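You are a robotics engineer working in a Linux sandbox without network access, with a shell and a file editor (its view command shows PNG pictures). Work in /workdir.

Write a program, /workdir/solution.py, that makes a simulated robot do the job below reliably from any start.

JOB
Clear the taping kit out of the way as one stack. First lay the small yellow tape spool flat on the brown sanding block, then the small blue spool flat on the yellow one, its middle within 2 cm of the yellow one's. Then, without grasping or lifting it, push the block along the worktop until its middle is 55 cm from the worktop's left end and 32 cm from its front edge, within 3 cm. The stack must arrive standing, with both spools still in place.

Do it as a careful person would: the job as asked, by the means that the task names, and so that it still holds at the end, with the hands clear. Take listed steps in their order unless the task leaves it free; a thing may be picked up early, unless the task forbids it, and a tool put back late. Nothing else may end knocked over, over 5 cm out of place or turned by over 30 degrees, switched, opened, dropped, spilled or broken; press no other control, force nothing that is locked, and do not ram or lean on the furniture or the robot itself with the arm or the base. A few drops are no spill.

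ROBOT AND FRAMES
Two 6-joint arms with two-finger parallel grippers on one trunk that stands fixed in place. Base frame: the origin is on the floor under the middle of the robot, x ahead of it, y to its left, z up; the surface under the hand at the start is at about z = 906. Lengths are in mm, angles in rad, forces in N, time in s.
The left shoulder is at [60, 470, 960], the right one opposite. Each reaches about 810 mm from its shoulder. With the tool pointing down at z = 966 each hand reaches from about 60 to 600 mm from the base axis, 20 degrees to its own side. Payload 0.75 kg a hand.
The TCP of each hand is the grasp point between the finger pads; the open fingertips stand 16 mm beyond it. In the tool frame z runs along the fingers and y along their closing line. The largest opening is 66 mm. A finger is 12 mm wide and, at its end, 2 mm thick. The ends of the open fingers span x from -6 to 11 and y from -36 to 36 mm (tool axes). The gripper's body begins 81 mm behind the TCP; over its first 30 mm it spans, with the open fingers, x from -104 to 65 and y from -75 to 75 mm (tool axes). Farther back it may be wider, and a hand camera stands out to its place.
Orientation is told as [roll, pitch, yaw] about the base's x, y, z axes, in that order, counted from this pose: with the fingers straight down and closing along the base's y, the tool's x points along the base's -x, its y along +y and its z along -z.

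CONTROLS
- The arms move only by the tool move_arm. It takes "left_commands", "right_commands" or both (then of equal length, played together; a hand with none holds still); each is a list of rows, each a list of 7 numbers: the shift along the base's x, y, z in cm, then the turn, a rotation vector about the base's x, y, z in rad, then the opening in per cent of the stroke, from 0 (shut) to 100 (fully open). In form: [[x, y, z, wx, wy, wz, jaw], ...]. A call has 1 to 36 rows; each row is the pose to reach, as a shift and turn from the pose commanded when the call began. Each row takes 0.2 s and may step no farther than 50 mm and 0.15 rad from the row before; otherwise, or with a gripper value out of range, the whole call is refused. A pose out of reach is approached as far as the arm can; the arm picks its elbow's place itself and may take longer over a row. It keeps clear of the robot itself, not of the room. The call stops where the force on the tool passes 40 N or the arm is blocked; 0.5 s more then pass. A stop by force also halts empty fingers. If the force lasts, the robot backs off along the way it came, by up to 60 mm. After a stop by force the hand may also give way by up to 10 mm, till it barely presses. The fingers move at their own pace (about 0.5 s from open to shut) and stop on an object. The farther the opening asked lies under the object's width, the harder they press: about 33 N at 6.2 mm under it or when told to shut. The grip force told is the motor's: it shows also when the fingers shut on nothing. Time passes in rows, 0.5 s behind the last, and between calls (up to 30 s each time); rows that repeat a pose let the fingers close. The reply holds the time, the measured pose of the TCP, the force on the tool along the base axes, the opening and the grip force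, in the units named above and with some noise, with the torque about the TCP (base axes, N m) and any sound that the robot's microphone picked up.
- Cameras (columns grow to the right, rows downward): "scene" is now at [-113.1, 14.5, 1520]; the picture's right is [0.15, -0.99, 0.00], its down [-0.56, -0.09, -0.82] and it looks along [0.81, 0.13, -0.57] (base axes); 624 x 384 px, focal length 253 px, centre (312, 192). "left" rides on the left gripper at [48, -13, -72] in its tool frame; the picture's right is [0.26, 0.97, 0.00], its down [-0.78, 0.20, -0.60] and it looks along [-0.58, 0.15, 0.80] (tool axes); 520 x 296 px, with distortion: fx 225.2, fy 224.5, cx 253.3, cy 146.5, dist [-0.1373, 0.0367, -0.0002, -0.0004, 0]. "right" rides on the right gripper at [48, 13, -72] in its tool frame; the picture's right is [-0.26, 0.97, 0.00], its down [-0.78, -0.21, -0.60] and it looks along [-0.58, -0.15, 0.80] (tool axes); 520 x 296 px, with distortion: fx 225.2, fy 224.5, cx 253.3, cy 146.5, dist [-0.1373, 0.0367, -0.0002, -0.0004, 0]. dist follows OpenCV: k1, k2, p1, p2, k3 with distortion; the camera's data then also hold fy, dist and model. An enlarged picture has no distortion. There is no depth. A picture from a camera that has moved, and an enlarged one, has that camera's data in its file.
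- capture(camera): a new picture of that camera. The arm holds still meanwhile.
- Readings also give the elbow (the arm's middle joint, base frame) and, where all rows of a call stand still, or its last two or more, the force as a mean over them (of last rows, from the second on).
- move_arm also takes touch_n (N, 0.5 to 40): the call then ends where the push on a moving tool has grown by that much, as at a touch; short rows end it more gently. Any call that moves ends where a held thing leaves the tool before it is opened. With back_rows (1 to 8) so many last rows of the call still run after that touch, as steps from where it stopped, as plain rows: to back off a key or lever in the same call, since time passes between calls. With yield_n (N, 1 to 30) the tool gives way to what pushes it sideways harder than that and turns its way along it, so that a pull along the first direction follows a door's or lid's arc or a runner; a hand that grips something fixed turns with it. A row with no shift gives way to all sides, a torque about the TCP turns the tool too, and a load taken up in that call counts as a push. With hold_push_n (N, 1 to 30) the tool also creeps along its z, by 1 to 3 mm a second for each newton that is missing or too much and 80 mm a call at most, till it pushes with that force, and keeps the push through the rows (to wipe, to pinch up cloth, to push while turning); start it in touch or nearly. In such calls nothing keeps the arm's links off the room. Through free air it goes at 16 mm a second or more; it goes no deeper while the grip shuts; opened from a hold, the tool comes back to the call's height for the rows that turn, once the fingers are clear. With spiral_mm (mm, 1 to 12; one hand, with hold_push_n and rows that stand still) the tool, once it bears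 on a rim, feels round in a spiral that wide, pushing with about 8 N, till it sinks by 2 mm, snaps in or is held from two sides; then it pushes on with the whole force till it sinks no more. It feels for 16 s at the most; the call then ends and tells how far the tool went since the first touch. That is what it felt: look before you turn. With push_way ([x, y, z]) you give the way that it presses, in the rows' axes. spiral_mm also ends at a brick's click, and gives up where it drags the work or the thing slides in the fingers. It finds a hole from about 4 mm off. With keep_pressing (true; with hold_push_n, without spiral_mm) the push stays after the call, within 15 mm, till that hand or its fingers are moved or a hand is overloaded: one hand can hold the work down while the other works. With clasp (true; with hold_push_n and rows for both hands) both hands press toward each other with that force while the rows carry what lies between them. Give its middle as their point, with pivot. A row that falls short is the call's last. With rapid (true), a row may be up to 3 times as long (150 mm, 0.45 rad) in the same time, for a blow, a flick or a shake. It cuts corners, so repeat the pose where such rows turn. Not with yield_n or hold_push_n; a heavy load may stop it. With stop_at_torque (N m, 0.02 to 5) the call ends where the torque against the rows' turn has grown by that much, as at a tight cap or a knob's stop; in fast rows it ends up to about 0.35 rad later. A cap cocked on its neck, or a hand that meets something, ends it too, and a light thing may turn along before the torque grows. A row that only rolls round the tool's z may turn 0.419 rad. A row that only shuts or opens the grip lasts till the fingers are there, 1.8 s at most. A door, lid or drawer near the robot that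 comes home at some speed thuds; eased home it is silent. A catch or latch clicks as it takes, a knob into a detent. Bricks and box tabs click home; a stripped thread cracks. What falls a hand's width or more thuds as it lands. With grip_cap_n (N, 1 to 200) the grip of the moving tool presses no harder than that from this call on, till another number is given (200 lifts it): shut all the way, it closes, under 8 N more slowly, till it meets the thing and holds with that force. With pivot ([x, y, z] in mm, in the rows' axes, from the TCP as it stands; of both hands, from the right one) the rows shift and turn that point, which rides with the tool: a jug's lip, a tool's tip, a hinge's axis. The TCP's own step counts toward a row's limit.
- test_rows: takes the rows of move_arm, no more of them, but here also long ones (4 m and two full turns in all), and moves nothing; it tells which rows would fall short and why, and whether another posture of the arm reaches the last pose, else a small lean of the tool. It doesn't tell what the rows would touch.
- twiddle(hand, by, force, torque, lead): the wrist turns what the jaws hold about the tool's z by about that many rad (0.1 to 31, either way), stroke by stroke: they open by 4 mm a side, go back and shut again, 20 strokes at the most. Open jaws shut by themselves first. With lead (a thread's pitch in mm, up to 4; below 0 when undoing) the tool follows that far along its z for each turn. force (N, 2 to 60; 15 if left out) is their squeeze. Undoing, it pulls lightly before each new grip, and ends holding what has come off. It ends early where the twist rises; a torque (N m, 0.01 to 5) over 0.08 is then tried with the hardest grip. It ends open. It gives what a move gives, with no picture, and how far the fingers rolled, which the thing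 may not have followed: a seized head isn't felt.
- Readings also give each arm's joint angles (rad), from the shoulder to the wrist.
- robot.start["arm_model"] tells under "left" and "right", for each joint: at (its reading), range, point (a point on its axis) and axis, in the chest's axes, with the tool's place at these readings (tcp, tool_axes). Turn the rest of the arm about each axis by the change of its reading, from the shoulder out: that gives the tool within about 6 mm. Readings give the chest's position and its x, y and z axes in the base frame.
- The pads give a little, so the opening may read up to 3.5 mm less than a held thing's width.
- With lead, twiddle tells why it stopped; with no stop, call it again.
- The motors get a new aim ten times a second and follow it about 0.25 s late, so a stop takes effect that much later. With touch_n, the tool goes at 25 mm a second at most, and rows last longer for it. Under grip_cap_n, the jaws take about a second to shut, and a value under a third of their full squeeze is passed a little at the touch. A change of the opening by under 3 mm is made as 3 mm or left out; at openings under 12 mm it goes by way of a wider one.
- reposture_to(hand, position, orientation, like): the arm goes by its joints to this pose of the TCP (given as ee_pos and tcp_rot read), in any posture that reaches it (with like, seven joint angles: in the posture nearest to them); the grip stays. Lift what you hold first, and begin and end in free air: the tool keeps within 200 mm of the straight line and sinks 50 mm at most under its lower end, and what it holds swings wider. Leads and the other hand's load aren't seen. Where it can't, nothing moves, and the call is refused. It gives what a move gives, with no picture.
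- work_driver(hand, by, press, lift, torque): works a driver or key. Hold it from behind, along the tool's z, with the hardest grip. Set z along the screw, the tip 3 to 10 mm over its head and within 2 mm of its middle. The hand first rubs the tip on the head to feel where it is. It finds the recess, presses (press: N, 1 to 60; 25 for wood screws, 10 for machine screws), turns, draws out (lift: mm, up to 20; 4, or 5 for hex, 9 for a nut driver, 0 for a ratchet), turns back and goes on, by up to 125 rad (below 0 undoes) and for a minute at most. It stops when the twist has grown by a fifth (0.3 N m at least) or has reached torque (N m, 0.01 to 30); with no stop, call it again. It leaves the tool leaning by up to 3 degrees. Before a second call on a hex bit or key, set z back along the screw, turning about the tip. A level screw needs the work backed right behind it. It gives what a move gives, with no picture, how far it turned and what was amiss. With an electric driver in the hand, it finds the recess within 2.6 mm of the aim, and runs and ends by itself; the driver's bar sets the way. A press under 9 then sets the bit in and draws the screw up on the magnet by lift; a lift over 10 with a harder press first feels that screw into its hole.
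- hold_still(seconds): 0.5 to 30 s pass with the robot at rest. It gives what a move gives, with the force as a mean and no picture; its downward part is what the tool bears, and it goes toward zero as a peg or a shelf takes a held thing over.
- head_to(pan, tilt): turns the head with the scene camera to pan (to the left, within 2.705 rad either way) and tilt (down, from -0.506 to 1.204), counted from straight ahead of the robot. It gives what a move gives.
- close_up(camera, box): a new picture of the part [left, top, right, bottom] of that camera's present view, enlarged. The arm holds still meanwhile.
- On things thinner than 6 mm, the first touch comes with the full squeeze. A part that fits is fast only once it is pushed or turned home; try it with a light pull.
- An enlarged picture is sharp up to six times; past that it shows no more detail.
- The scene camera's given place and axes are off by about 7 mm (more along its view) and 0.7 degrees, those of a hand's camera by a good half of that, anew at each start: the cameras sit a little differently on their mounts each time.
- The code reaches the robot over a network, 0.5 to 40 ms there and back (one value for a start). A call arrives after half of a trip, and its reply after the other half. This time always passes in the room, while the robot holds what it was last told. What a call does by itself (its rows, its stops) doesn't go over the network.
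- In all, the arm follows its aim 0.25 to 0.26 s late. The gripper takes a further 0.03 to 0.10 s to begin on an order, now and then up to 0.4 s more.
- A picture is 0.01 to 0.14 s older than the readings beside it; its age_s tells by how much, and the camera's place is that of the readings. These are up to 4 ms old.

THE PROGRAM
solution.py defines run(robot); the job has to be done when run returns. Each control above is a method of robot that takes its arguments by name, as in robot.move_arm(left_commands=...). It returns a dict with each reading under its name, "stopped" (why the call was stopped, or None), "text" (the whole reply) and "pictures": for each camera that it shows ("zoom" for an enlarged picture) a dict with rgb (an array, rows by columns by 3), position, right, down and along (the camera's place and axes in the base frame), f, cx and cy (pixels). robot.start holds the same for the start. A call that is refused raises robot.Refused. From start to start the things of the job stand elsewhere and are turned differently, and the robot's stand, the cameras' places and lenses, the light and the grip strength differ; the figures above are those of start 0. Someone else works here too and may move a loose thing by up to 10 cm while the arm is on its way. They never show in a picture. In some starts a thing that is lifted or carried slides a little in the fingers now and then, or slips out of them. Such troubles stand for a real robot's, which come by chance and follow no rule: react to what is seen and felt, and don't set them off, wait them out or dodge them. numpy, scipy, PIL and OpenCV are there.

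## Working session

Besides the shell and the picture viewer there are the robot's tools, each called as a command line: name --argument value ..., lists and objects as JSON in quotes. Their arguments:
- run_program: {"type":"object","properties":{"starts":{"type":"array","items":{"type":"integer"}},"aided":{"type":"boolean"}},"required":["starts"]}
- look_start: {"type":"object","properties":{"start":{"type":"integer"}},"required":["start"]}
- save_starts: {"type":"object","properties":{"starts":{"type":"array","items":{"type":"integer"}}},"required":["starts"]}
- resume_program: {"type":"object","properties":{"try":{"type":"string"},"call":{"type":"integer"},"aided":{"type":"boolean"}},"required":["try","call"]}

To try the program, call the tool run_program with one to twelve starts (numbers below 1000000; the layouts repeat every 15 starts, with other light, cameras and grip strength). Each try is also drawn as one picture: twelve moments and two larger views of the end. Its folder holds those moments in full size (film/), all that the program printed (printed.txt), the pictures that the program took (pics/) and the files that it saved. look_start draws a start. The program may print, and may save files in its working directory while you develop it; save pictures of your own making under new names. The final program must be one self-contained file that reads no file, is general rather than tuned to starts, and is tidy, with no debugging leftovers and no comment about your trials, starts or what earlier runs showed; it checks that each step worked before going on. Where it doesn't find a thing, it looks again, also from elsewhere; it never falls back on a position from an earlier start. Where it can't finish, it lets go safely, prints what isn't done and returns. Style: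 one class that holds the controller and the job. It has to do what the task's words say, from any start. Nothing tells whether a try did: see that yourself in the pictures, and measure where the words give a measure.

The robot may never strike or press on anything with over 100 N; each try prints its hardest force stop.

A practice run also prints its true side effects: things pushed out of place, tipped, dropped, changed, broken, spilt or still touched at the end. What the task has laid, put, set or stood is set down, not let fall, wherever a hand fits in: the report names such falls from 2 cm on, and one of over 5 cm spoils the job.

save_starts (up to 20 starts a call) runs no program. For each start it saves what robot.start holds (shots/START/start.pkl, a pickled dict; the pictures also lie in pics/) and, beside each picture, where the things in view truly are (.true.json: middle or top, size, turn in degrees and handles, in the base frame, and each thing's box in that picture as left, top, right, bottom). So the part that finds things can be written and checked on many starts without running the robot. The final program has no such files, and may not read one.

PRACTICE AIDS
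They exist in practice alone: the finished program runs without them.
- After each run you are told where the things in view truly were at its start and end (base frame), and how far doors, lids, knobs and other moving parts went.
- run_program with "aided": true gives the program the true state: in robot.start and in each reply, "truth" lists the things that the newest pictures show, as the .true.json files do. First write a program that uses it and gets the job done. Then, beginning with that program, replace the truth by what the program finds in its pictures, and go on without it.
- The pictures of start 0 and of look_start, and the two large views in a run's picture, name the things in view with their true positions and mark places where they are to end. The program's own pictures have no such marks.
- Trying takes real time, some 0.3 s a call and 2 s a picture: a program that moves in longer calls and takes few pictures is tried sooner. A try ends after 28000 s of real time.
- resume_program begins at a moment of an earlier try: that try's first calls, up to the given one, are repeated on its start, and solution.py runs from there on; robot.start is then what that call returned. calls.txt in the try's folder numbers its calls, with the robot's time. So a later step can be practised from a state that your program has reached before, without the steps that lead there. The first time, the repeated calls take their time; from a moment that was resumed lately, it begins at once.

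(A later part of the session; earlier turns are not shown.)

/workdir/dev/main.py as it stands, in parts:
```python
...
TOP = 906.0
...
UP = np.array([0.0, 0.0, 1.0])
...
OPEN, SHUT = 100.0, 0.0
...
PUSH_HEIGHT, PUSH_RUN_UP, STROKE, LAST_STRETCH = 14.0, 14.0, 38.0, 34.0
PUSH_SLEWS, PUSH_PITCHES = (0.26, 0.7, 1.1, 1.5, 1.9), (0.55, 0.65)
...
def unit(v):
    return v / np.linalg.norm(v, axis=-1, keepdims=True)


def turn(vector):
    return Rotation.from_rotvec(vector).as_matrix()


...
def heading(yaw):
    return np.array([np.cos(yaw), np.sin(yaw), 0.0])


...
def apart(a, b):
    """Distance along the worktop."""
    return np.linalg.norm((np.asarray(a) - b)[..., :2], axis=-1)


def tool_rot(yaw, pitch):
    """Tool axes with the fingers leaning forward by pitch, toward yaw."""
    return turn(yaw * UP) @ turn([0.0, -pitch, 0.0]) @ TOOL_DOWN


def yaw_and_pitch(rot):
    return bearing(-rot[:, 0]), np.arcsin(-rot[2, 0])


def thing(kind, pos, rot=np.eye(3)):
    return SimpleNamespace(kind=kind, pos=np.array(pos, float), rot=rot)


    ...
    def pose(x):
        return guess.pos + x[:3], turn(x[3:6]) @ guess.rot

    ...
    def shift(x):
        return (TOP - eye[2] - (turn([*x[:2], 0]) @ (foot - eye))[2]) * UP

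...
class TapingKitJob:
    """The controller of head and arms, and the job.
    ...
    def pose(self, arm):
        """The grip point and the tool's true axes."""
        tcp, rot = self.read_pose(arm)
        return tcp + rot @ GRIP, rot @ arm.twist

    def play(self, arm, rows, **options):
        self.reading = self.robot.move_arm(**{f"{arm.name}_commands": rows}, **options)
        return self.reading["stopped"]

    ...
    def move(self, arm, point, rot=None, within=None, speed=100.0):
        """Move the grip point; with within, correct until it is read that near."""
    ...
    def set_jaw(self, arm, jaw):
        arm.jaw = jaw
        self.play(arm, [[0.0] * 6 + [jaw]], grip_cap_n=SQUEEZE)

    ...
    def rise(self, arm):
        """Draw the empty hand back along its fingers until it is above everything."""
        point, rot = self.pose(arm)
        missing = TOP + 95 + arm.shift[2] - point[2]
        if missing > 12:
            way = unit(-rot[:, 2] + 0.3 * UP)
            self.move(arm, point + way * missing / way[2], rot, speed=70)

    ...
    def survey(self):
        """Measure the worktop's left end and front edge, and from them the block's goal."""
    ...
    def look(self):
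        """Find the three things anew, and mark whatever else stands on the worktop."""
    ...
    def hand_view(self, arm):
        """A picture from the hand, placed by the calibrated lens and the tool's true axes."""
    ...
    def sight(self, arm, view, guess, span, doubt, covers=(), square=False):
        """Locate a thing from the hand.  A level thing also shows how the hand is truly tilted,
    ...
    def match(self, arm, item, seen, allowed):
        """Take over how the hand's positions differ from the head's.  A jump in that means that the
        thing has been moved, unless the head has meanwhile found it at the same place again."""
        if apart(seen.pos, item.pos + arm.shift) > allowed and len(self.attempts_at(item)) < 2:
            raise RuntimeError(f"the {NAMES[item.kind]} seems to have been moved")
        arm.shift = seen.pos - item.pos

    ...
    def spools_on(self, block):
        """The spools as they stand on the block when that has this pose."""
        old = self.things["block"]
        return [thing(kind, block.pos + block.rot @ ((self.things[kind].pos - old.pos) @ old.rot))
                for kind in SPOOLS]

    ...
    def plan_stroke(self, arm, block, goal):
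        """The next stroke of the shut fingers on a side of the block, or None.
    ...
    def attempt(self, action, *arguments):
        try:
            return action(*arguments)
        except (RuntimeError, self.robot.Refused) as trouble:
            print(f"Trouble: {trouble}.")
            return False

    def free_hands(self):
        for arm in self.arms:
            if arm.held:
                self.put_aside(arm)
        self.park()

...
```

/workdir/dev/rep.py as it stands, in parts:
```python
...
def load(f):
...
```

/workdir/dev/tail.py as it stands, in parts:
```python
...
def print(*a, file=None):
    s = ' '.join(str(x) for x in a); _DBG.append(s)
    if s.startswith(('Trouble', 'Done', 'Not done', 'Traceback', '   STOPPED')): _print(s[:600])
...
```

run_program --starts '[112,113,114,115,116,117,118,119,120,121,122,123]'

```text
start 112: the program ran to its end; ended at 188 s after 138 calls; force stops 0; side effects: none; picture: runs/029_start112/film.png
truly, at the start (base frame, mm): thread seal tape spool middle [299.0, -142.0, 913.0], turned 27.0 degrees; sanding block middle [400.0, -100.0, 921.0], turned -90.0 degrees; thread seal tape spool middle [297.0, 102.0, 913.0], turned 126.0 degrees; microfibre cloth middle [438.0, -511.0, 922.0], its own corners [[482.0, -439.0, 909.0], [520.0, -534.0, 913.0], [456.0, -631.0, 922.0], [428.0, -465.0, 931.0]], 43% lying open; far left unit top drawer middle [466.0, 141.0, 759.0], slid to 0.0 (shut 0.0, open 420.0)
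truly, at the end (base frame, mm): thread seal tape spool middle [547.0, -94.0, 943.0], turned 22.0 degrees; sanding block middle [549.0, -95.0, 921.0], turned -87.0 degrees; thread seal tape spool middle [547.0, -95.0, 958.0], turned -179.0 degrees; microfibre cloth middle [438.0, -511.0, 922.0], its own corners [[482.0, -439.0, 909.0], [520.0, -534.0, 913.0], [456.0, -631.0, 922.0], [428.0, -465.0, 931.0]], 43% lying open; inner left unit top drawer middle [457.0, -535.0, 759.0], slid to 0.0 (shut 0.0, open 420.0)
truly, parts that move: far left unit top drawer slides from 0 (shut) to 420 (open) mm: 0 at the start, 0 to 0 on the way, 0 at the end; inner left unit top drawer slides from 0 (shut) to 420 (open) mm: 0 at the start, 0 to 0 on the way, 0 at the end; far left unit second drawer slides from 0 (shut) to 420 (open) mm: 0 at the start, 0 to 0 on the way, 0 at the end
Trouble: the blue spool is not seen in its place on the stack.
Done: the stack stands 555 mm from the left end, 320 mm from the front.

start 113: the program ran to its end; ended at 204 s after 138 calls; force stops 0; side effects: none; picture: runs/029_start113/film.png
truly, at the start (base frame, mm): thread seal tape spool middle [470.0, -180.0, 913.0], turned -63.0 degrees; sanding block middle [450.0, 100.0, 921.0], turned -90.0 degrees; thread seal tape spool middle [377.0, 379.0, 913.0], turned -70.0 degrees; microfibre cloth middle [488.0, -311.0, 922.0], its own corners [[532.0, -239.0, 909.0], [570.0, -334.0, 913.0], [506.0, -431.0, 922.0], [478.0, -265.0, 931.0]], 43% lying open
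truly, at the end (base frame, mm): thread seal tape spool middle [598.0, 113.0, 943.0], turned -68.0 degrees; sanding block middle [601.0, 112.0, 921.0], turned -84.0 degrees; thread seal tape spool middle [598.0, 114.0, 958.0], turned -92.0 degrees; microfibre cloth middle [488.0, -311.0, 922.0], its own corners [[532.0, -239.0, 909.0], [570.0, -334.0, 913.0], [506.0, -431.0, 922.0], [478.0, -265.0, 931.0]], 43% lying open
truly, parts that move: inner left unit top drawer slides from 0 (shut) to 420 (open) mm: 0 at the start, 0 to 0 on the way, 0 at the end; inner left unit second drawer slides from 0 (shut) to 420 (open) mm: 0 at the start, 0 to 0 on the way, 0 at the end; far left unit top drawer slides from 0 (shut) to 420 (open) mm: 0 at the start, 0 to 0 on the way, 0 at the end; far left unit second drawer slides from 0 (shut) to 420 (open) mm: 0 at the start, 0 to 0 on the way, 0 at the end
Done: the stack stands 544 mm from the left end, 322 mm from the front.

start 114: the program ran to its end; ended at 152 s after 110 calls; force stops 0; side effects: none; picture: runs/029_start114/film.png
truly, at the start (base frame, mm): thread seal tape spool middle [289.0, -435.0, 913.0], turned 37.0 degrees; sanding block middle [400.0, -200.0, 921.0], turned -90.0 degrees; thread seal tape spool middle [434.0, -29.0, 913.0], turned 78.0 degrees; microfibre cloth middle [438.0, -611.0, 922.0], its own corners [[482.0, -539.0, 909.0], [520.0, -634.0, 913.0], [456.0, -731.0, 922.0], [428.0, -565.0, 931.0]], 43% lying open; inner left unit top drawer middle [457.0, -635.0, 759.0], slid to 0.0 (shut 0.0, open 420.0)
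truly, at the end (base frame, mm): thread seal tape spool middle [546.0, -202.0, 943.0], turned 67.0 degrees; sanding block middle [548.0, -203.0, 921.0], turned -89.0 degrees; thread seal tape spool middle [547.0, -201.0, 958.0], turned 69.0 degrees; microfibre cloth middle [438.0, -611.0, 922.0], its own corners [[482.0, -539.0, 909.0], [520.0, -634.0, 913.0], [456.0, -731.0, 922.0], [428.0, -565.0, 931.0]], 43% lying open
truly, parts that move: inner left unit top drawer slides from 0 (shut) to 420 (open) mm: 0 at the start, 0 to 0 on the way, 0 at the end; far left unit top drawer slides from 0 (shut) to 420 (open) mm: 0 at the start, 0 to 0 on the way, 0 at the end; far left unit second drawer slides from 0 (shut) to 420 (open) mm: 0 at the start, 0 to 0 on the way, 0 at the end
Done: the stack stands 560 mm from the left end, 319 mm from the front.

start 115: the program ran to its end; ended at 208 s after 143 calls; force stops 0; side effects: none; picture: runs/029_start115/film.png
truly, at the start (base frame, mm): thread seal tape spool middle [461.0, -113.0, 913.0], turned -152.0 degrees; sanding block middle [400.0, 100.0, 921.0], turned -90.0 degrees; thread seal tape spool middle [281.0, 158.0, 913.0], turned -149.0 degrees; microfibre cloth middle [438.0, -311.0, 922.0], its own corners [[482.0, -239.0, 909.0], [520.0, -334.0, 913.0], [456.0, -431.0, 922.0], [428.0, -265.0, 931.0]], 43% lying open; far left unit top drawer middle [466.0, 341.0, 759.0], slid to 0.0 (shut 0.0, open 420.0)
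truly, at the end (base frame, mm): thread seal tape spool middle [545.0, 105.0, 943.0], turned -109.0 degrees; sanding block middle [549.0, 103.0, 921.0], turned -85.0 degrees; thread seal tape spool middle [545.0, 105.0, 958.0], turned -138.0 degrees; microfibre cloth middle [438.0, -311.0, 922.0], its own corners [[482.0, -239.0, 909.0], [520.0, -334.0, 913.0], [456.0, -431.0, 922.0], [428.0, -265.0, 931.0]], 43% lying open
truly, parts that move: far left unit top drawer slides from 0 (shut) to 420 (open) mm: 0 at the start, 0 to 0 on the way, 0 at the end; inner left unit top drawer slides from 0 (shut) to 420 (open) mm: 0 at the start, 0 to 0 on the way, 0 at the end; inner left unit second drawer slides from 0 (shut) to 420 (open) mm: 0 at the start, 0 to 0 on the way, 0 at the end; far left unit second drawer slides from 0 (shut) to 420 (open) mm: 0 at the start, 0 to 0 on the way, 0 at the end
Done: the stack stands 552 mm from the left end, 321 mm from the front.

start 116: the program ran to its end; ended at 159 s after 110 calls; force stops 0; side effects: none; picture: runs/029_start116/film.png
truly, at the start (base frame, mm): thread seal tape spool middle [408.0, -74.0, 913.0], turned 17.0 degrees; sanding block middle [500.0, 150.0, 921.0], turned -90.0 degrees; thread seal tape spool middle [401.0, 173.0, 913.0], turned 157.0 degrees; microfibre cloth middle [538.0, -261.0, 922.0], its own corners [[582.0, -189.0, 909.0], [620.0, -284.0, 913.0], [556.0, -381.0, 922.0], [528.0, -215.0, 931.0]], 43% lying open
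truly, at the end (base frame, mm): thread seal tape spool middle [645.0, 165.0, 943.0], turned 42.0 degrees; sanding block middle [650.0, 165.0, 921.0], turned -85.0 degrees; thread seal tape spool middle [646.0, 165.0, 958.0], turned 166.0 degrees; microfibre cloth middle [538.0, -261.0, 922.0], its own corners [[582.0, -189.0, 909.0], [620.0, -284.0, 913.0], [556.0, -381.0, 922.0], [528.0, -215.0, 931.0]], 43% lying open
truly, parts that move: inner left unit top drawer slides from 0 (shut) to 420 (open) mm: 0 at the start, 0 to 0 on the way, 0 at the end; far left unit top drawer slides from 0 (shut) to 420 (open) mm: 0 at the start, 0 to 0 on the way, 0 at the end; far left unit second drawer slides from 0 (shut) to 420 (open) mm: 0 at the start, 0 to 0 on the way, 0 at the end
Done: the stack stands 541 mm from the left end, 322 mm from the front.

start 117: the program ran to its end; ended at 191 s after 135 calls; force stops 0; side effects: none; picture: runs/029_start117/film.png
truly, at the start (base frame, mm): thread seal tape spool middle [425.0, -99.0, 913.0], turned -98.0 degrees; sanding block middle [450.0, 150.0, 921.0], turned -90.0 degrees; thread seal tape spool middle [382.0, 338.0, 913.0], turned 154.0 degrees; tool box left catch middle [592.0, -788.0, 1028.0], turned to 0.0 degrees (shut 0.0, open 100.0); far left unit top drawer middle [516.0, 391.0, 759.0], slid to 0.0 (shut 0.0, open 420.0); microfibre cloth middle [488.0, -261.0, 922.0], its own corners [[532.0, -189.0, 909.0], [570.0, -284.0, 913.0], [506.0, -381.0, 922.0], [478.0, -215.0, 931.0]], 43% lying open; tool box lid middle [708.0, -900.0, 1073.0], turned to -0.0 degrees (shut 0.0, open 105.0); tool box right catch middle [591.0, -1012.0, 1028.0], turned to 0.0 degrees (shut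 0.0, open 100.0); tool box middle [710.0, -900.0, 967.0], turned -90.0 degrees
truly, at the end (base frame, mm): thread seal tape spool middle [598.0, 159.0, 943.0], turned -62.0 degrees; sanding block middle [600.0, 159.0, 921.0], turned -85.0 degrees; thread seal tape spool middle [598.0, 159.0, 958.0], turned 141.0 degrees; microfibre cloth middle [488.0, -261.0, 922.0], its own corners [[532.0, -189.0, 909.0], [570.0, -284.0, 913.0], [506.0, -381.0, 922.0], [478.0, -215.0, 931.0]], 43% lying open
truly, parts that move: tool box left catch turns from 0 (shut) to 100 (open) degrees: 0 at the start, 0 to 0 on the way, 0 at the end; far left unit top drawer slides from 0 (shut) to 420 (open) mm: 0 at the start, 0 to 0 on the way, 0 at the end; tool box lid turns from 0 (shut) to 105 (open) degrees: -0 at the start, -0 to -0 on the way, -0 at the end; tool box right catch turns from 0 (shut) to 100 (open) degrees: 0 at the start, 0 to 0 on the way, 0 at the end; inner left unit top drawer slides from 0 (shut) to 420 (open) mm: 0 at the start, 0 to 0 on the way, 0 at the end; inner left unit second drawer slides from 0 (shut) to 420 (open) mm: 0 at the start, 0 to 0 on the way, 0 at the end; far left unit second drawer slides from 0 (shut) to 420 (open) mm: 0 at the start, 0 to 0 on the way, 0 at the end
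Done: the stack stands 547 mm from the left end, 323 mm from the front.

start 118: the program ran to its end; ended at 189 s after 137 calls; force stops 0; side effects: none; picture: runs/029_start118/film.png
truly, at the start (base frame, mm): thread seal tape spool middle [496.0, -47.0, 913.0], turned -28.0 degrees; sanding block middle [450.0, 150.0, 921.0], turned -90.0 degrees; thread seal tape spool middle [465.0, 420.0, 913.0], turned -24.0 degrees; microfibre cloth middle [488.0, -261.0, 922.0], its own corners [[532.0, -189.0, 909.0], [570.0, -284.0, 913.0], [506.0, -381.0, 922.0], [478.0, -215.0, 931.0]], 43% lying open
truly, at the end (base frame, mm): thread seal tape spool middle [596.0, 154.0, 943.0], turned 2.0 degrees; sanding block middle [598.0, 154.0, 921.0], turned -85.0 degrees; thread seal tape spool middle [597.0, 154.0, 958.0], turned -47.0 degrees; microfibre cloth middle [488.0, -261.0, 922.0], its own corners [[532.0, -189.0, 909.0], [570.0, -284.0, 913.0], [506.0, -381.0, 922.0], [478.0, -215.0, 931.0]], 43% lying open
truly, parts that move: inner left unit top drawer slides from 0 (shut) to 420 (open) mm: 0 at the start, 0 to 0 on the way, 0 at the end; inner left unit second drawer slides from 0 (shut) to 420 (open) mm: 0 at the start, 0 to 0 on the way, 0 at the end; far left unit top drawer slides from 0 (shut) to 420 (open) mm: 0 at the start, 0 to 0 on the way, 0 at the end; far left unit second drawer slides from 0 (shut) to 420 (open) mm: 0 at the start, 0 to 0 on the way, 0 at the end
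Done: the stack stands 552 mm from the left end, 321 mm from the front.

start 119: the program ran to its end; ended at 154 s after 112 calls; force stops 0; side effects: none; picture: runs/029_start119/film.png
truly, at the start (base frame, mm): thread seal tape spool middle [394.0, -106.0, 913.0], turned 142.0 degrees; sanding block middle [400.0, 150.0, 921.0], turned -90.0 degrees; thread seal tape spool middle [397.0, 431.0, 913.0], turned 35.0 degrees; microfibre cloth middle [438.0, -261.0, 922.0], its own corners [[482.0, -189.0, 909.0], [520.0, -284.0, 913.0], [456.0, -381.0, 922.0], [428.0, -215.0, 931.0]], 43% lying open; far left unit top drawer middle [466.0, 391.0, 759.0], slid to 0.0 (shut 0.0, open 420.0)
truly, at the end (base frame, mm): thread seal tape spool middle [550.0, 157.0, 943.0], turned 156.0 degrees; sanding block middle [550.0, 157.0, 921.0], turned -87.0 degrees; thread seal tape spool middle [552.0, 157.0, 958.0], turned 1.0 degrees; microfibre cloth middle [438.0, -261.0, 922.0], its own corners [[482.0, -189.0, 909.0], [520.0, -284.0, 913.0], [456.0, -381.0, 922.0], [428.0, -215.0, 931.0]], 43% lying open; far left unit top drawer middle [466.0, 391.0, 759.0], slid to 0.0 (shut 0.0, open 420.0)
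truly, parts that move: far left unit top drawer slides from 0 (shut) to 420 (open) mm: 0 at the start, 0 to 0 on the way, 0 at the end; inner left unit top drawer slides from 0 (shut) to 420 (open) mm: 0 at the start, 0 to 0 on the way, 0 at the end; inner left unit second drawer slides from 0 (shut) to 420 (open) mm: 0 at the start, 0 to 0 on the way, 0 at the end; far left unit second drawer slides from 0 (shut) to 420 (open) mm: 0 at the start, 0 to 0 on the way, 0 at the end
Done: the stack stands 549 mm from the left end, 323 mm from the front.

start 120: the program ran to its end; ended at 197 s after 135 calls; force stops 0; side effects: none; picture: runs/029_start120/film.png
truly, at the start (base frame, mm): thread seal tape spool middle [371.0, -124.0, 913.0], turned -45.0 degrees; sanding block middle [450.0, 150.0, 921.0], turned -90.0 degrees; thread seal tape spool middle [533.0, 278.0, 913.0], turned 135.0 degrees; microfibre cloth middle [488.0, -261.0, 922.0], its own corners [[532.0, -189.0, 909.0], [570.0, -284.0, 913.0], [506.0, -381.0, 922.0], [478.0, -215.0, 931.0]], 43% lying open; far left unit top drawer middle [516.0, 391.0, 759.0], slid to 0.0 (shut 0.0, open 420.0)
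truly, at the end (base frame, mm): thread seal tape spool middle [595.0, 165.0, 943.0], turned -6.0 degrees; sanding block middle [599.0, 163.0, 921.0], turned -81.0 degrees; thread seal tape spool middle [594.0, 166.0, 958.0], turned 118.0 degrees; microfibre cloth middle [488.0, -261.0, 922.0], its own corners [[532.0, -189.0, 909.0], [570.0, -284.0, 913.0], [506.0, -381.0, 922.0], [478.0, -215.0, 931.0]], 43% lying open
truly, parts that move: far left unit top drawer slides from 0 (shut) to 420 (open) mm: 0 at the start, 0 to 0 on the way, 0 at the end; inner left unit top drawer slides from 0 (shut) to 420 (open) mm: 0 at the start, 0 to 0 on the way, 0 at the end; inner left unit second drawer slides from 0 (shut) to 420 (open) mm: 0 at the start, 0 to 0 on the way, 0 at the end; far left unit second drawer slides from 0 (shut) to 420 (open) mm: 0 at the start, 0 to 0 on the way, 0 at the end
Done: the stack stands 544 mm from the left end, 320 mm from the front.

start 121: the program ran to its end; ended at 197 s after 136 calls; force stops 0; side effects: none; picture: runs/029_start121/film.png
truly, at the start (base frame, mm): thread seal tape spool middle [305.0, -216.0, 913.0], turned 35.0 degrees; sanding block middle [400.0, -100.0, 921.0], turned -90.0 degrees; thread seal tape spool middle [402.0, 110.0, 913.0], turned -60.0 degrees; far left unit top drawer middle [466.0, 141.0, 759.0], slid to 0.0 (shut 0.0, open 420.0); microfibre cloth middle [438.0, -511.0, 922.0], its own corners [[482.0, -439.0, 909.0], [520.0, -534.0, 913.0], [456.0, -631.0, 922.0], [428.0, -465.0, 931.0]], 43% lying open
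truly, at the end (base frame, mm): thread seal tape spool middle [548.0, -102.0, 943.0], turned 35.0 degrees; sanding block middle [550.0, -103.0, 921.0], turned -91.0 degrees; thread seal tape spool middle [550.0, -102.0, 958.0], turned -97.0 degrees; microfibre cloth middle [438.0, -511.0, 922.0], its own corners [[482.0, -439.0, 909.0], [520.0, -534.0, 913.0], [456.0, -631.0, 922.0], [428.0, -465.0, 931.0]], 43% lying open; inner left unit top drawer middle [457.0, -535.0, 759.0], slid to 0.0 (shut 0.0, open 420.0)
truly, parts that move: far left unit top drawer slides from 0 (shut) to 420 (open) mm: 0 at the start, 0 to 0 on the way, 0 at the end; inner left unit top drawer slides from 0 (shut) to 420 (open) mm: 0 at the start, 0 to 0 on the way, 0 at the end; far left unit second drawer slides from 0 (shut) to 420 (open) mm: 0 at the start, 0 to 0 on the way, 0 at the end
Done: the stack stands 558 mm from the left end, 321 mm from the front.

start 122: the program ran to its end; ended at 156 s after 111 calls; force stops 0; side effects: none; picture: runs/029_start122/film.png
truly, at the start (base frame, mm): thread seal tape spool middle [383.0, 19.0, 913.0], turned -144.0 degrees; sanding block middle [450.0, 150.0, 921.0], turned -90.0 degrees; thread seal tape spool middle [406.0, 365.0, 913.0], turned -14.0 degrees; microfibre cloth middle [488.0, -261.0, 922.0], its own corners [[532.0, -189.0, 909.0], [570.0, -284.0, 913.0], [506.0, -381.0, 922.0], [478.0, -215.0, 931.0]], 43% lying open
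truly, at the end (base frame, mm): thread seal tape spool middle [596.0, 159.0, 943.0], turned -124.0 degrees; sanding block middle [598.0, 159.0, 921.0], turned -86.0 degrees; thread seal tape spool middle [596.0, 158.0, 958.0], turned -31.0 degrees; microfibre cloth middle [488.0, -261.0, 922.0], its own corners [[532.0, -189.0, 909.0], [570.0, -284.0, 913.0], [506.0, -381.0, 922.0], [478.0, -215.0, 931.0]], 43% lying open
truly, parts that move: far left unit top drawer slides from 0 (shut) to 420 (open) mm: 0 at the start, 0 to 0 on the way, 0 at the end; inner left unit top drawer slides from 0 (shut) to 420 (open) mm: 0 at the start, 0 to 0 on the way, 0 at the end; far left unit second drawer slides from 0 (shut) to 420 (open) mm: 0 at the start, 0 to 0 on the way, 0 at the end
Done: the stack stands 547 mm from the left end, 321 mm from the front.

start 123: the program ran to its end; ended at 158 s after 109 calls; force stops 0; side effects: none; picture: runs/029_start123/film.png
truly, at the start (base frame, mm): thread seal tape spool middle [334.0, 7.0, 913.0], turned -92.0 degrees; sanding block middle [450.0, 100.0, 921.0], turned -90.0 degrees; thread seal tape spool middle [477.0, 246.0, 913.0], turned 138.0 degrees; far left unit top drawer middle [516.0, 341.0, 759.0], slid to 0.0 (shut 0.0, open 420.0); microfibre cloth middle [488.0, -311.0, 922.0], its own corners [[532.0, -239.0, 909.0], [570.0, -334.0, 913.0], [506.0, -431.0, 922.0], [478.0, -265.0, 931.0]], 43% lying open
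truly, at the end (base frame, mm): thread seal tape spool middle [596.0, 110.0, 943.0], turned -71.0 degrees; sanding block middle [599.0, 111.0, 921.0], turned -85.0 degrees; thread seal tape spool middle [597.0, 109.0, 958.0], turned 126.0 degrees; microfibre cloth middle [488.0, -311.0, 922.0], its own corners [[532.0, -239.0, 909.0], [570.0, -334.0, 913.0], [506.0, -431.0, 922.0], [478.0, -265.0, 931.0]], 43% lying open
truly, parts that move: far left unit top drawer slides from 0 (shut) to 420 (open) mm: 0 at the start, 0 to 0 on the way, 0 at the end; inner left unit top drawer slides from 0 (shut) to 420 (open) mm: 0 at the start, 0 to 0 on the way, 0 at the end; far left unit second drawer slides from 0 (shut) to 420 (open) mm: 0 at the start, 0 to 0 on the way, 0 at the end
Done: the stack stands 546 mm from the left end, 321 mm from the front.
```

```bash
cd /workdir/dev; grep -B12 -A22 "not seen in its place" ../runs/029_start112/debug.txt | cut -c1-170; grep -h "locate blue.*span 12" ../runs/029*/debug.txt | awk '{print $NF}' | sort | head -5
```

```text
   locate block pic99 span 40: [511.  -90.  939.3] d [ 3.2 -3.1  2. ] tilt [-0.3 -0. ] yaw 92.8 q 1.00
   stroke right way [34.  8.] in 3 tool 18 offset -1.6 travel [35.  1.]
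     glide 101 right to [446.1 -97.1 947.1] len 53 err [-1.  -0.9  1.5] rot 0.6 F 8 open 0.0
     glide 102 right to [458.5 -93.1 925.8] len 27 err [1.4 1.3 1.5] rot 0.9 F 10 open 0.0
     glide 103 right to [458.5 -93.1 925.8] len 2 err [-0.9 -1.8 -3.4] rot 0.7 F 17 open 0.0
     glide 104 right to [458.5 -93.1 925.8] len 4 err [1.5 0.6 2. ] rot 0.3 F 7 open 0.0
     glide 105 right to [458.5 -93.1 925.8] len 3 err [-1.4 -0.9  0.1] rot 0.3 F 19 open 0.0
     glide 106 right to [507.1 -91.  925.8] len 50 err [-1.1 -0.3 -1.2] rot 0.4 F 21 open 0.0
     glide 107 right to [480.2 -96.5 951.4] len 38 err [0.6 1.4 2. ] rot 0.2 F 20 open 0.0
     glide 108 right to [ 467.3 -103.9 1006. ] len 55 err [ 0.2  0.5 -2.3] rot 0.3 F 9 open 65.5
   locate block pic109 span 24: [545.7 -88.  939.9] d [ 0.6 -1.1  0.9] tilt [-0.   0.2] yaw 93.9 q 0.85
   locate blue pic109 span 12: [533.6 -70.5 969. ] d [-12.6  18.8   0.1] tilt [-0.4  0.1] yaw 0.0 q 0.89
Trouble: the blue spool is not seen in its place on the stack.
     glide 110 right to [ 230. -470. 1120.] len 452 err [ 0.7 -0.1  4.3] rot 1.0 F 9 open 65.5
> look call 110 t 159.9
   locate blue pic112 span 36: [539.5 -73.1 965.6] d [-40.8   3.   34.6] tilt [ 0.9 -0.4] yaw 92.3 q 0.95
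   locate tape pic113 span 17: [549.3 -88.  951.6] d [  9.1 -14.8   1.1] tilt [ 0. -0.] yaw 0.0 q 1.00
   locate block pic114 span 22: [550.7 -89.1 937. ] d [ 9.3 -1.1  6. ] tilt [ 0.2 -0.4] yaw 93.9 q 1.00
   things {'blue': [540.2, -73.2, 965.0], 'yellow': [550.6, -88.2, 950.5], 'block': [551.8, -89.2, 936.0]} to go [-0.4  4.7]
> take call 114 t 159.9 right blue yaw 40 pitch 0.60
     glide 115 right to [ 488.2 -108.3 1051. ] len 450 err [ 0.  -0.7 -4.9] rot 0.9 F 19 open 65.5
   locate blue pic116 span 42: [536.  -74.2 970.6] d [ 2.1 -3.6  2.7] tilt [-0.8  0.9] yaw 92.3 q 0.94
     glide 117 right to [ 509.6  -94.  1014.9] len 41 err [ 0.1 -0.1  1.3] rot 0.2 F 15 open 65.5
   locate blue pic118 span 14: [533.5 -73.8 970.7] d [-1.3 -0.7  0.3] tilt [-0.4 -0.3] yaw 92.3 q 0.95
     glide 119 right to [521.1 -84.1 989.9] len 30 err [-0.6 -0.4 -1. ] rot 0.3 F 19 open 65.5
   locate blue pic120 span 8: [532.9 -74.3 970.2] d [-0.4 -0.2 -0.2] tilt [-0.1 -0.2] yaw 92.3 q 0.91
     glide 121 right to [532.8 -74.3 966.6] len 27 err [ 0.3  1.  -0.7] rot 0.0 F 19 open 65.5
   locate blue pic122 span 6: [532.8 -74.1 970.1] d [-0.   0.3 -0.1] tilt [-0.5 -0.1] yaw 92.3 q 0.71
     glide 124 right to [533.1 -73.3 983.9] len 17 err [-1.2 -0.9 -1.8] rot 0.2 F 10 open 52.8
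   locate blue pic125 span 8: None
   locate blue pic125 span 18: [528.6 -76.7 986.4] d [-1.6 -1.4  0.3] tilt [0.8 0.8] yaw 95.3 q 0.65
> lay_on call 125 t 174.2 right yellow yaw 38 pitch 0.60
   locate blue pic126 span 8: [529.  -76.4 986.6] d [ 0.4  0.2 -0.1] tilt [0.6 0.7] yaw 95.3 q 0.65
     glide 127 right to [545.1 -87.4 981.9] len 19 err [-0.5 -0.8  1.6] rot 0.1 F 15 open 52.8
   locate blue pic128 span 8: [542.2 -90.2 987.2] d [ 0.3  0.2 -0.2] tilt [0.  0.4] yaw 93.5 q 0.66
0.88
0.89
0.92
0.93
0.93
```

```bash
cd /workdir/dev; cp main.py main_029.py; python - <<'E'
import glob,re,numpy as np
R=[]
for f in sorted(glob.glob('../runs/*_start*/debug.txt')):
    last=None; phase=''
    for l in open(f):
        if l.startswith('>'): phase=l
        m=re.match(r'\s+truth (\d+) (.*)',l)
        if m:
            try: t=eval(m[2])
            except Exception: continue
            cur=np.array([x[1] for x in t])
            if last is not None and 'push' in phase and last[2][2]>956 and np.linalg.norm(cur[1]-last[1])>8:
                d=cur-last
                R.append((f.split('/')[2],int(m[1]),np.linalg.norm(d[1]),np.linalg.norm((d[2]-d[0])[:2]),np.linalg.norm((d[0]-d[1])[:2]),np.linalg.norm((last[2]-last[0])[:2])))
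            last=cur
a=np.array([r[2:] for r in R]); print(len(a),'strokes',a[:,0].sum()/1000,'m')
print('blue on yellow',np.histogram(a[:,1],[0,.5,1.5,2.5,3.5,5,8,200])[0])
print('yellow on block',np.histogram(a[:,2],[0,.5,1.5,2.5,3.5,5,8,200])[0])
for r in R:
    if r[3]>2.5 or r[4]>3.5: print(r[0],r[1],np.round(r[2:],1))
print('offset before',np.histogram(a[:,3],[0,.5,1.5,2.5,3.5,5,8,200])[0])
E
```

```text
396 strokes 13.585192503110296 m
blue on yellow [135 234  16   6   1   0   4]
yellow on block [107 227  38   8   8   8   0]
010_start15 111 [36.1  3.2  1.   2. ]
012_start33 99 [38.1  3.   4.   1. ]
012_start33 105 [38.1  1.4  4.1  4.1]
012_start33 124 [20.   2.2  4.   6.1]
012_start34 81 [39.1  8.9  1.   0. ]
012_start39 93 [28.2 12.2  2.2  1.4]
013_start42 109 [25.5  3.2  6.3  2.2]
013_start43 95 [39.2  3.2  6.1  2.2]
013_start43 102 [36.1  2.2  6.7  4.1]
013_start43 109 [34.9  2.   4.2  6. ]
013_start45 95 [31.4  4.1  5.1  2.2]
013_start47 77 [34.9  3.2  7.6  2.2]
013_start47 106 [24.   2.   6.1  5. ]
016_start49 73 [23.  36.   5.   1.4]
016_start50 119 [40.   2.   4.1  1. ]
018_start53 153 [20.2  1.   4.   3.6]
018_start54 72 [24.   1.4  4.1  0. ]
018_start54 96 [25.1  1.4  3.6  1. ]
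022_start77 128 [36.2 73.5  5.   3.6]
022_start77 219 [40.6  3.   3.2  3.6]
offset before [ 36 134 121  60  30  14   1]
```

```bash
cd /workdir/dev; cat > exp.py <<'E'

# ======== dev experiment: how often does the top spool jump?
import pickle as _pk, traceback as _tb
def run(robot):
    J = TapingKitJob(robot); R = []; rng = np.random.default_rng(int(robot.start['pictures']['scene']['rgb'].sum()) % 1000)
    CONDS = @CONDS@
    def truth():
        t = [x for x in J.reading['truth'] if 'spool' in x['name'] or 'block' in x['name']]
        if len(t) < 3: raise RuntimeError('no truth')
        return np.array([x['centre'] for x in t], float), [x.get('yaw') for x in t]
    def restack():
        for _ in range(10):
            J.attempt(J.free_hands); J.look()
            if 'block' in J.things: J.goal = J.things['block'].pos
            if J.attempt(J.step): return True
    def block_of(arm):
        c, y = truth()
        for k, p, h in (('yellow', c[0], 7.25), ('blue', c[2], 7.25)): J.things[k] = thing(k, p + h * UP)
        J.things['block'] = thing('block', c[1] + 15 * UP, turn(np.radians(y[1]) * UP))
        return thing('block', J.things['block'].pos + arm.shift, J.things['block'].rot)
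    def leg(arm, goals, cond):
        global PUSH_HEIGHT, PUSH_SLEWS
        PUSH_HEIGHT = cond.get('height', 14.0); PUSH_SLEWS = (cond.get('slew', 0.26), 0.7, 1.1, 1.5, 1.9)
        for n, (yaw, goal) in enumerate(goals):
            seen = block_of(arm); keep = J.worktop_yaw; J.worktop_yaw = yaw
            g = goal(seen.pos); s = J.plan_stroke(arm, seen, g)
            if s and n == 0:
                arm.jaw = OPEN; J.move(arm, s.start - 80 * s.rot[:, 2] + 12 * UP, s.rot, speed=200)
                seen = J.sight(arm, J.hand_view(arm), seen, 40, (30, 30, 0.08, 0.1), J.spools_on(seen), square=True)
                arm.shift = seen.pos - J.things['block'].pos; s = J.plan_stroke(arm, seen, g); J.set_jaw(arm, SHUT)
            J.worktop_yaw = keep
            if not s or s.inward @ unit((g - seen.pos) * (1, 1, 0)) < 0.5 or (n and s.inward @ last < 0.7): break
            last = s.inward
            J.move(arm, s.start - PUSH_RUN_UP * s.inward, s.rot, within=2.5 if n == 0 else None, speed=60)
            c0, y0 = truth()
            J.move(arm, s.start + s.travel, s.rot, speed=cond['speed'])
            c1, y1 = truth(); d = c1 - c0
            R.append(dict(cond=cond, c0=c0, c1=c1, y0=y0, y1=y1, arm=arm.name, moved=np.linalg.norm(d[1]), jump=apart(d[2], d[0]), slip=apart(d[0], d[1]), z=J.pose(arm)[0][2] - arm.shift[2]))
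            if apart(c1[2], c1[0]) > 13 or c1[2, 2] < 957 or apart(c1[0], c1[1]) > 19: break
        p, r = J.pose(arm); J.move(arm, p - 30 * r[:, 2] - 10 * heading(yaw_and_pitch(r)[0]), r, speed=80)
        J.rise(arm); J.move(arm, np.array([330, 260 * arm.side, 1060]), tool_rot(-1.0 * arm.side, 0.5), speed=220)
        c1, _ = truth()
        if apart(c1[2], c1[0]) > 13 or c1[2, 2] < 957 or apart(c1[0], c1[1]) > 19: return restack()
        return True
    try:
        J.free_hands(); J.survey(); restack()
        J.play(J.arms[0], [[0.0] * 6 + [100.0]])
        leg(J.arms[1], [(a, lambda p, a=a: p + 60 * heading(a)) for a in (0.6, 1.1, 1.6, 1.9, 1.9)], CONDS[0])
        s, fails = -1, 0
        while len(R) < @COUNT@ and fails < 12:
            n = len(R); arm = J.arms[s > 0]
            ok = J.attempt(leg, arm, 6 * [(0.0, lambda p: np.array([400, s * 105.0 + np.sign(s) * 0, TOP]))], CONDS[rng.integers(len(CONDS))])
            if not ok: restack(); J.play(J.arms[0], [[0.0] * 6 + [100.0]])
            fails = fails + 1 if len(R) == n else 0
            s = -s
    except Exception: print(_tb.format_exc())
    _pk.dump(R, open('exp.pkl', 'wb'))
    for c in CONDS:
        a = np.array([(r['moved'], r['jump'], r['slip']) for r in R if r['cond'] == c]).reshape(-1, 3)
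        print(c, len(a), 'strokes', round(a[:, 0].sum() / 1000, 1), 'm; jumps', np.histogram(a[:, 1], [0, 2.5, 5, 8, 20, 500])[0], 'slips', np.histogram(a[:, 2], [0, 2.5, 5, 8, 20, 500])[0])
    J.attempt(J.free_hands)
_print = print; _N = [0]
def print(*a):
    if str(a[0]).startswith('Trouble'):
        _N[0] += 1
        if _N[0] > 6: return
    _print(*a)
E
cat > ebuild.sh <<'E'
#!/bin/bash
cd /workdir; cp dev/main.py solution.py; sed "s/@CONDS@/$1/; s/@COUNT@/$2/" dev/exp.py >> solution.py; python -c "import ast;ast.parse(open('solution.py').read())"
E
chmod +x ebuild.sh; ./ebuild.sh "[dict(speed=25), dict(speed=10), dict(speed=60)]" 90
```

```text
(no output)
```

run_program --starts '[91]' --aided true

```text
start 91: the program ran to its end; ended at 692 s after 409 calls; force stops 0; side effects: none; picture: runs/030_start91/film.png
truly, at the start (base frame, mm): thread seal tape spool middle [305.0, -216.0, 913.0], turned 35.0 degrees; sanding block middle [400.0, -100.0, 921.0], turned -90.0 degrees; thread seal tape spool middle [402.0, 110.0, 913.0], turned -60.0 degrees; microfibre cloth middle [438.0, -511.0, 922.0], its own corners [[482.0, -439.0, 909.0], [520.0, -534.0, 913.0], [456.0, -631.0, 922.0], [428.0, -465.0, 931.0]], 43% lying open; far left unit top drawer middle [466.0, 141.0, 759.0], slid to 0.0 (shut 0.0, open 420.0); inner left unit top drawer middle [457.0, -535.0, 759.0], slid to 0.0 (shut 0.0, open 420.0)
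truly, at the end (base frame, mm): thread seal tape spool middle [407.0, -27.0, 943.0], turned 30.0 degrees; sanding block middle [404.0, -30.0, 921.0], turned -92.0 degrees; thread seal tape spool middle [410.0, -25.0, 958.0], turned -98.0 degrees; microfibre cloth middle [438.0, -511.0, 922.0], its own corners [[482.0, -439.0, 909.0], [520.0, -534.0, 913.0], [456.0, -631.0, 922.0], [428.0, -465.0, 931.0]], 43% lying open; inner left unit top drawer middle [457.0, -535.0, 759.0], slid to 0.0 (shut 0.0, open 420.0)
truly, parts that move: far left unit top drawer slides from 0 (shut) to 420 (open) mm: 0 at the start, 0 to 0 on the way, 0 at the end; inner left unit top drawer slides from 0 (shut) to 420 (open) mm: 0 at the start, 0 to 0 on the way, 0 at the end; far left unit second drawer slides from 0 (shut) to 420 (open) mm: 0 at the start, 0 to 0 on the way, 0 at the end
{'speed': 25} 42 strokes 1.1 m; jumps [42  0  0  0  0] slips [41  0  1  0  0]
{'speed': 10} 22 strokes 0.6 m; jumps [22  0  0  0  0] slips [22  0  0  0  0]
{'speed': 60} 30 strokes 0.8 m; jumps [30  0  0  0  0] slips [29  1  0  0  0]
```

```bash
cd /workdir; python - <<'E'
import pickle,glob
R=pickle.load(open(sorted(glob.glob('runs/*/exp.pkl'))[-1],'rb'))
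for r in R[:14]+R[-6:]: print(r['arm'],r['cond'],r['c1'][1][:2],r['y1'][1],round(r['moved']),round(r['jump'],1),round(r['slip'],1),round(r['z'],1))
E
```

```text
right {'speed': 25} [445. -95.] -78.0 46 2.2 5.4 922.3
right {'speed': 60} [439. -66.] -79.0 30 2.2 3.2 921.3
right {'speed': 60} [433. -35.] -79.0 32 0.0 1.0 923.5
right {'speed': 60} [427.  -5.] -79.0 31 1.0 0.0 923.0
right {'speed': 60} [421.  27.] -80.0 33 1.0 0.0 921.8
right {'speed': 60} [415.  61.] -79.0 35 1.0 0.0 924.1
right {'speed': 60} [409.  93.] -80.0 32 0.0 0.0 924.7
left {'speed': 60} [412.  69.] -85.0 24 1.0 1.0 922.3
left {'speed': 60} [413.  46.] -89.0 23 1.0 1.0 923.2
left {'speed': 60} [413.  22.] -92.0 24 0.0 1.0 921.2
left {'speed': 60} [412.  -2.] -95.0 24 0.0 1.0 921.8
left {'speed': 60} [410. -25.] -96.0 23 1.0 0.0 924.0
left {'speed': 60} [407. -47.] -98.0 22 0.0 1.4 922.9
right {'speed': 60} [410. -22.] -94.0 26 1.0 0.0 922.7
left {'speed': 25} [405.  91.] -89.0 24 0.0 1.0 920.0
left {'speed': 25} [405.  67.] -90.0 24 1.4 1.0 923.2
left {'speed': 25} [405.  42.] -90.0 25 1.4 1.4 922.5
left {'speed': 25} [405.  18.] -90.0 24 1.0 1.0 922.4
left {'speed': 25} [405.  -5.] -92.0 23 1.0 1.0 923.6
left {'speed': 25} [404. -30.] -92.0 24 1.0 0.0 922.7
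```

```bash
cd /workdir/runs; ls -l --time-style=full-iso 029_*/printed.txt 029_start112/solution.py 030_*/{solution.py,printed.txt} | awk '{print $7,$9}' | cut -c1-8,19-
```

```text
01:55:42 029_start112/printed.txt
01:49:39 029_start112/solution.py
01:56:07 029_start113/printed.txt
01:54:43 029_start114/printed.txt
01:56:00 029_start115/printed.txt
01:54:23 029_start116/printed.txt
01:55:32 029_start117/printed.txt
01:55:26 029_start118/printed.txt
01:54:53 029_start119/printed.txt
01:55:57 029_start120/printed.txt
01:56:12 029_start121/printed.txt
01:54:53 029_start122/printed.txt
01:54:48 029_start123/printed.txt
02:32:54 030_start91/printed.txt
02:00:37 030_start91/solution.py
```

```bash
cd /workdir/dev; ./ebuild.sh "[dict(speed=12), dict(speed=60)]" 270
```

```text
(no output)
```

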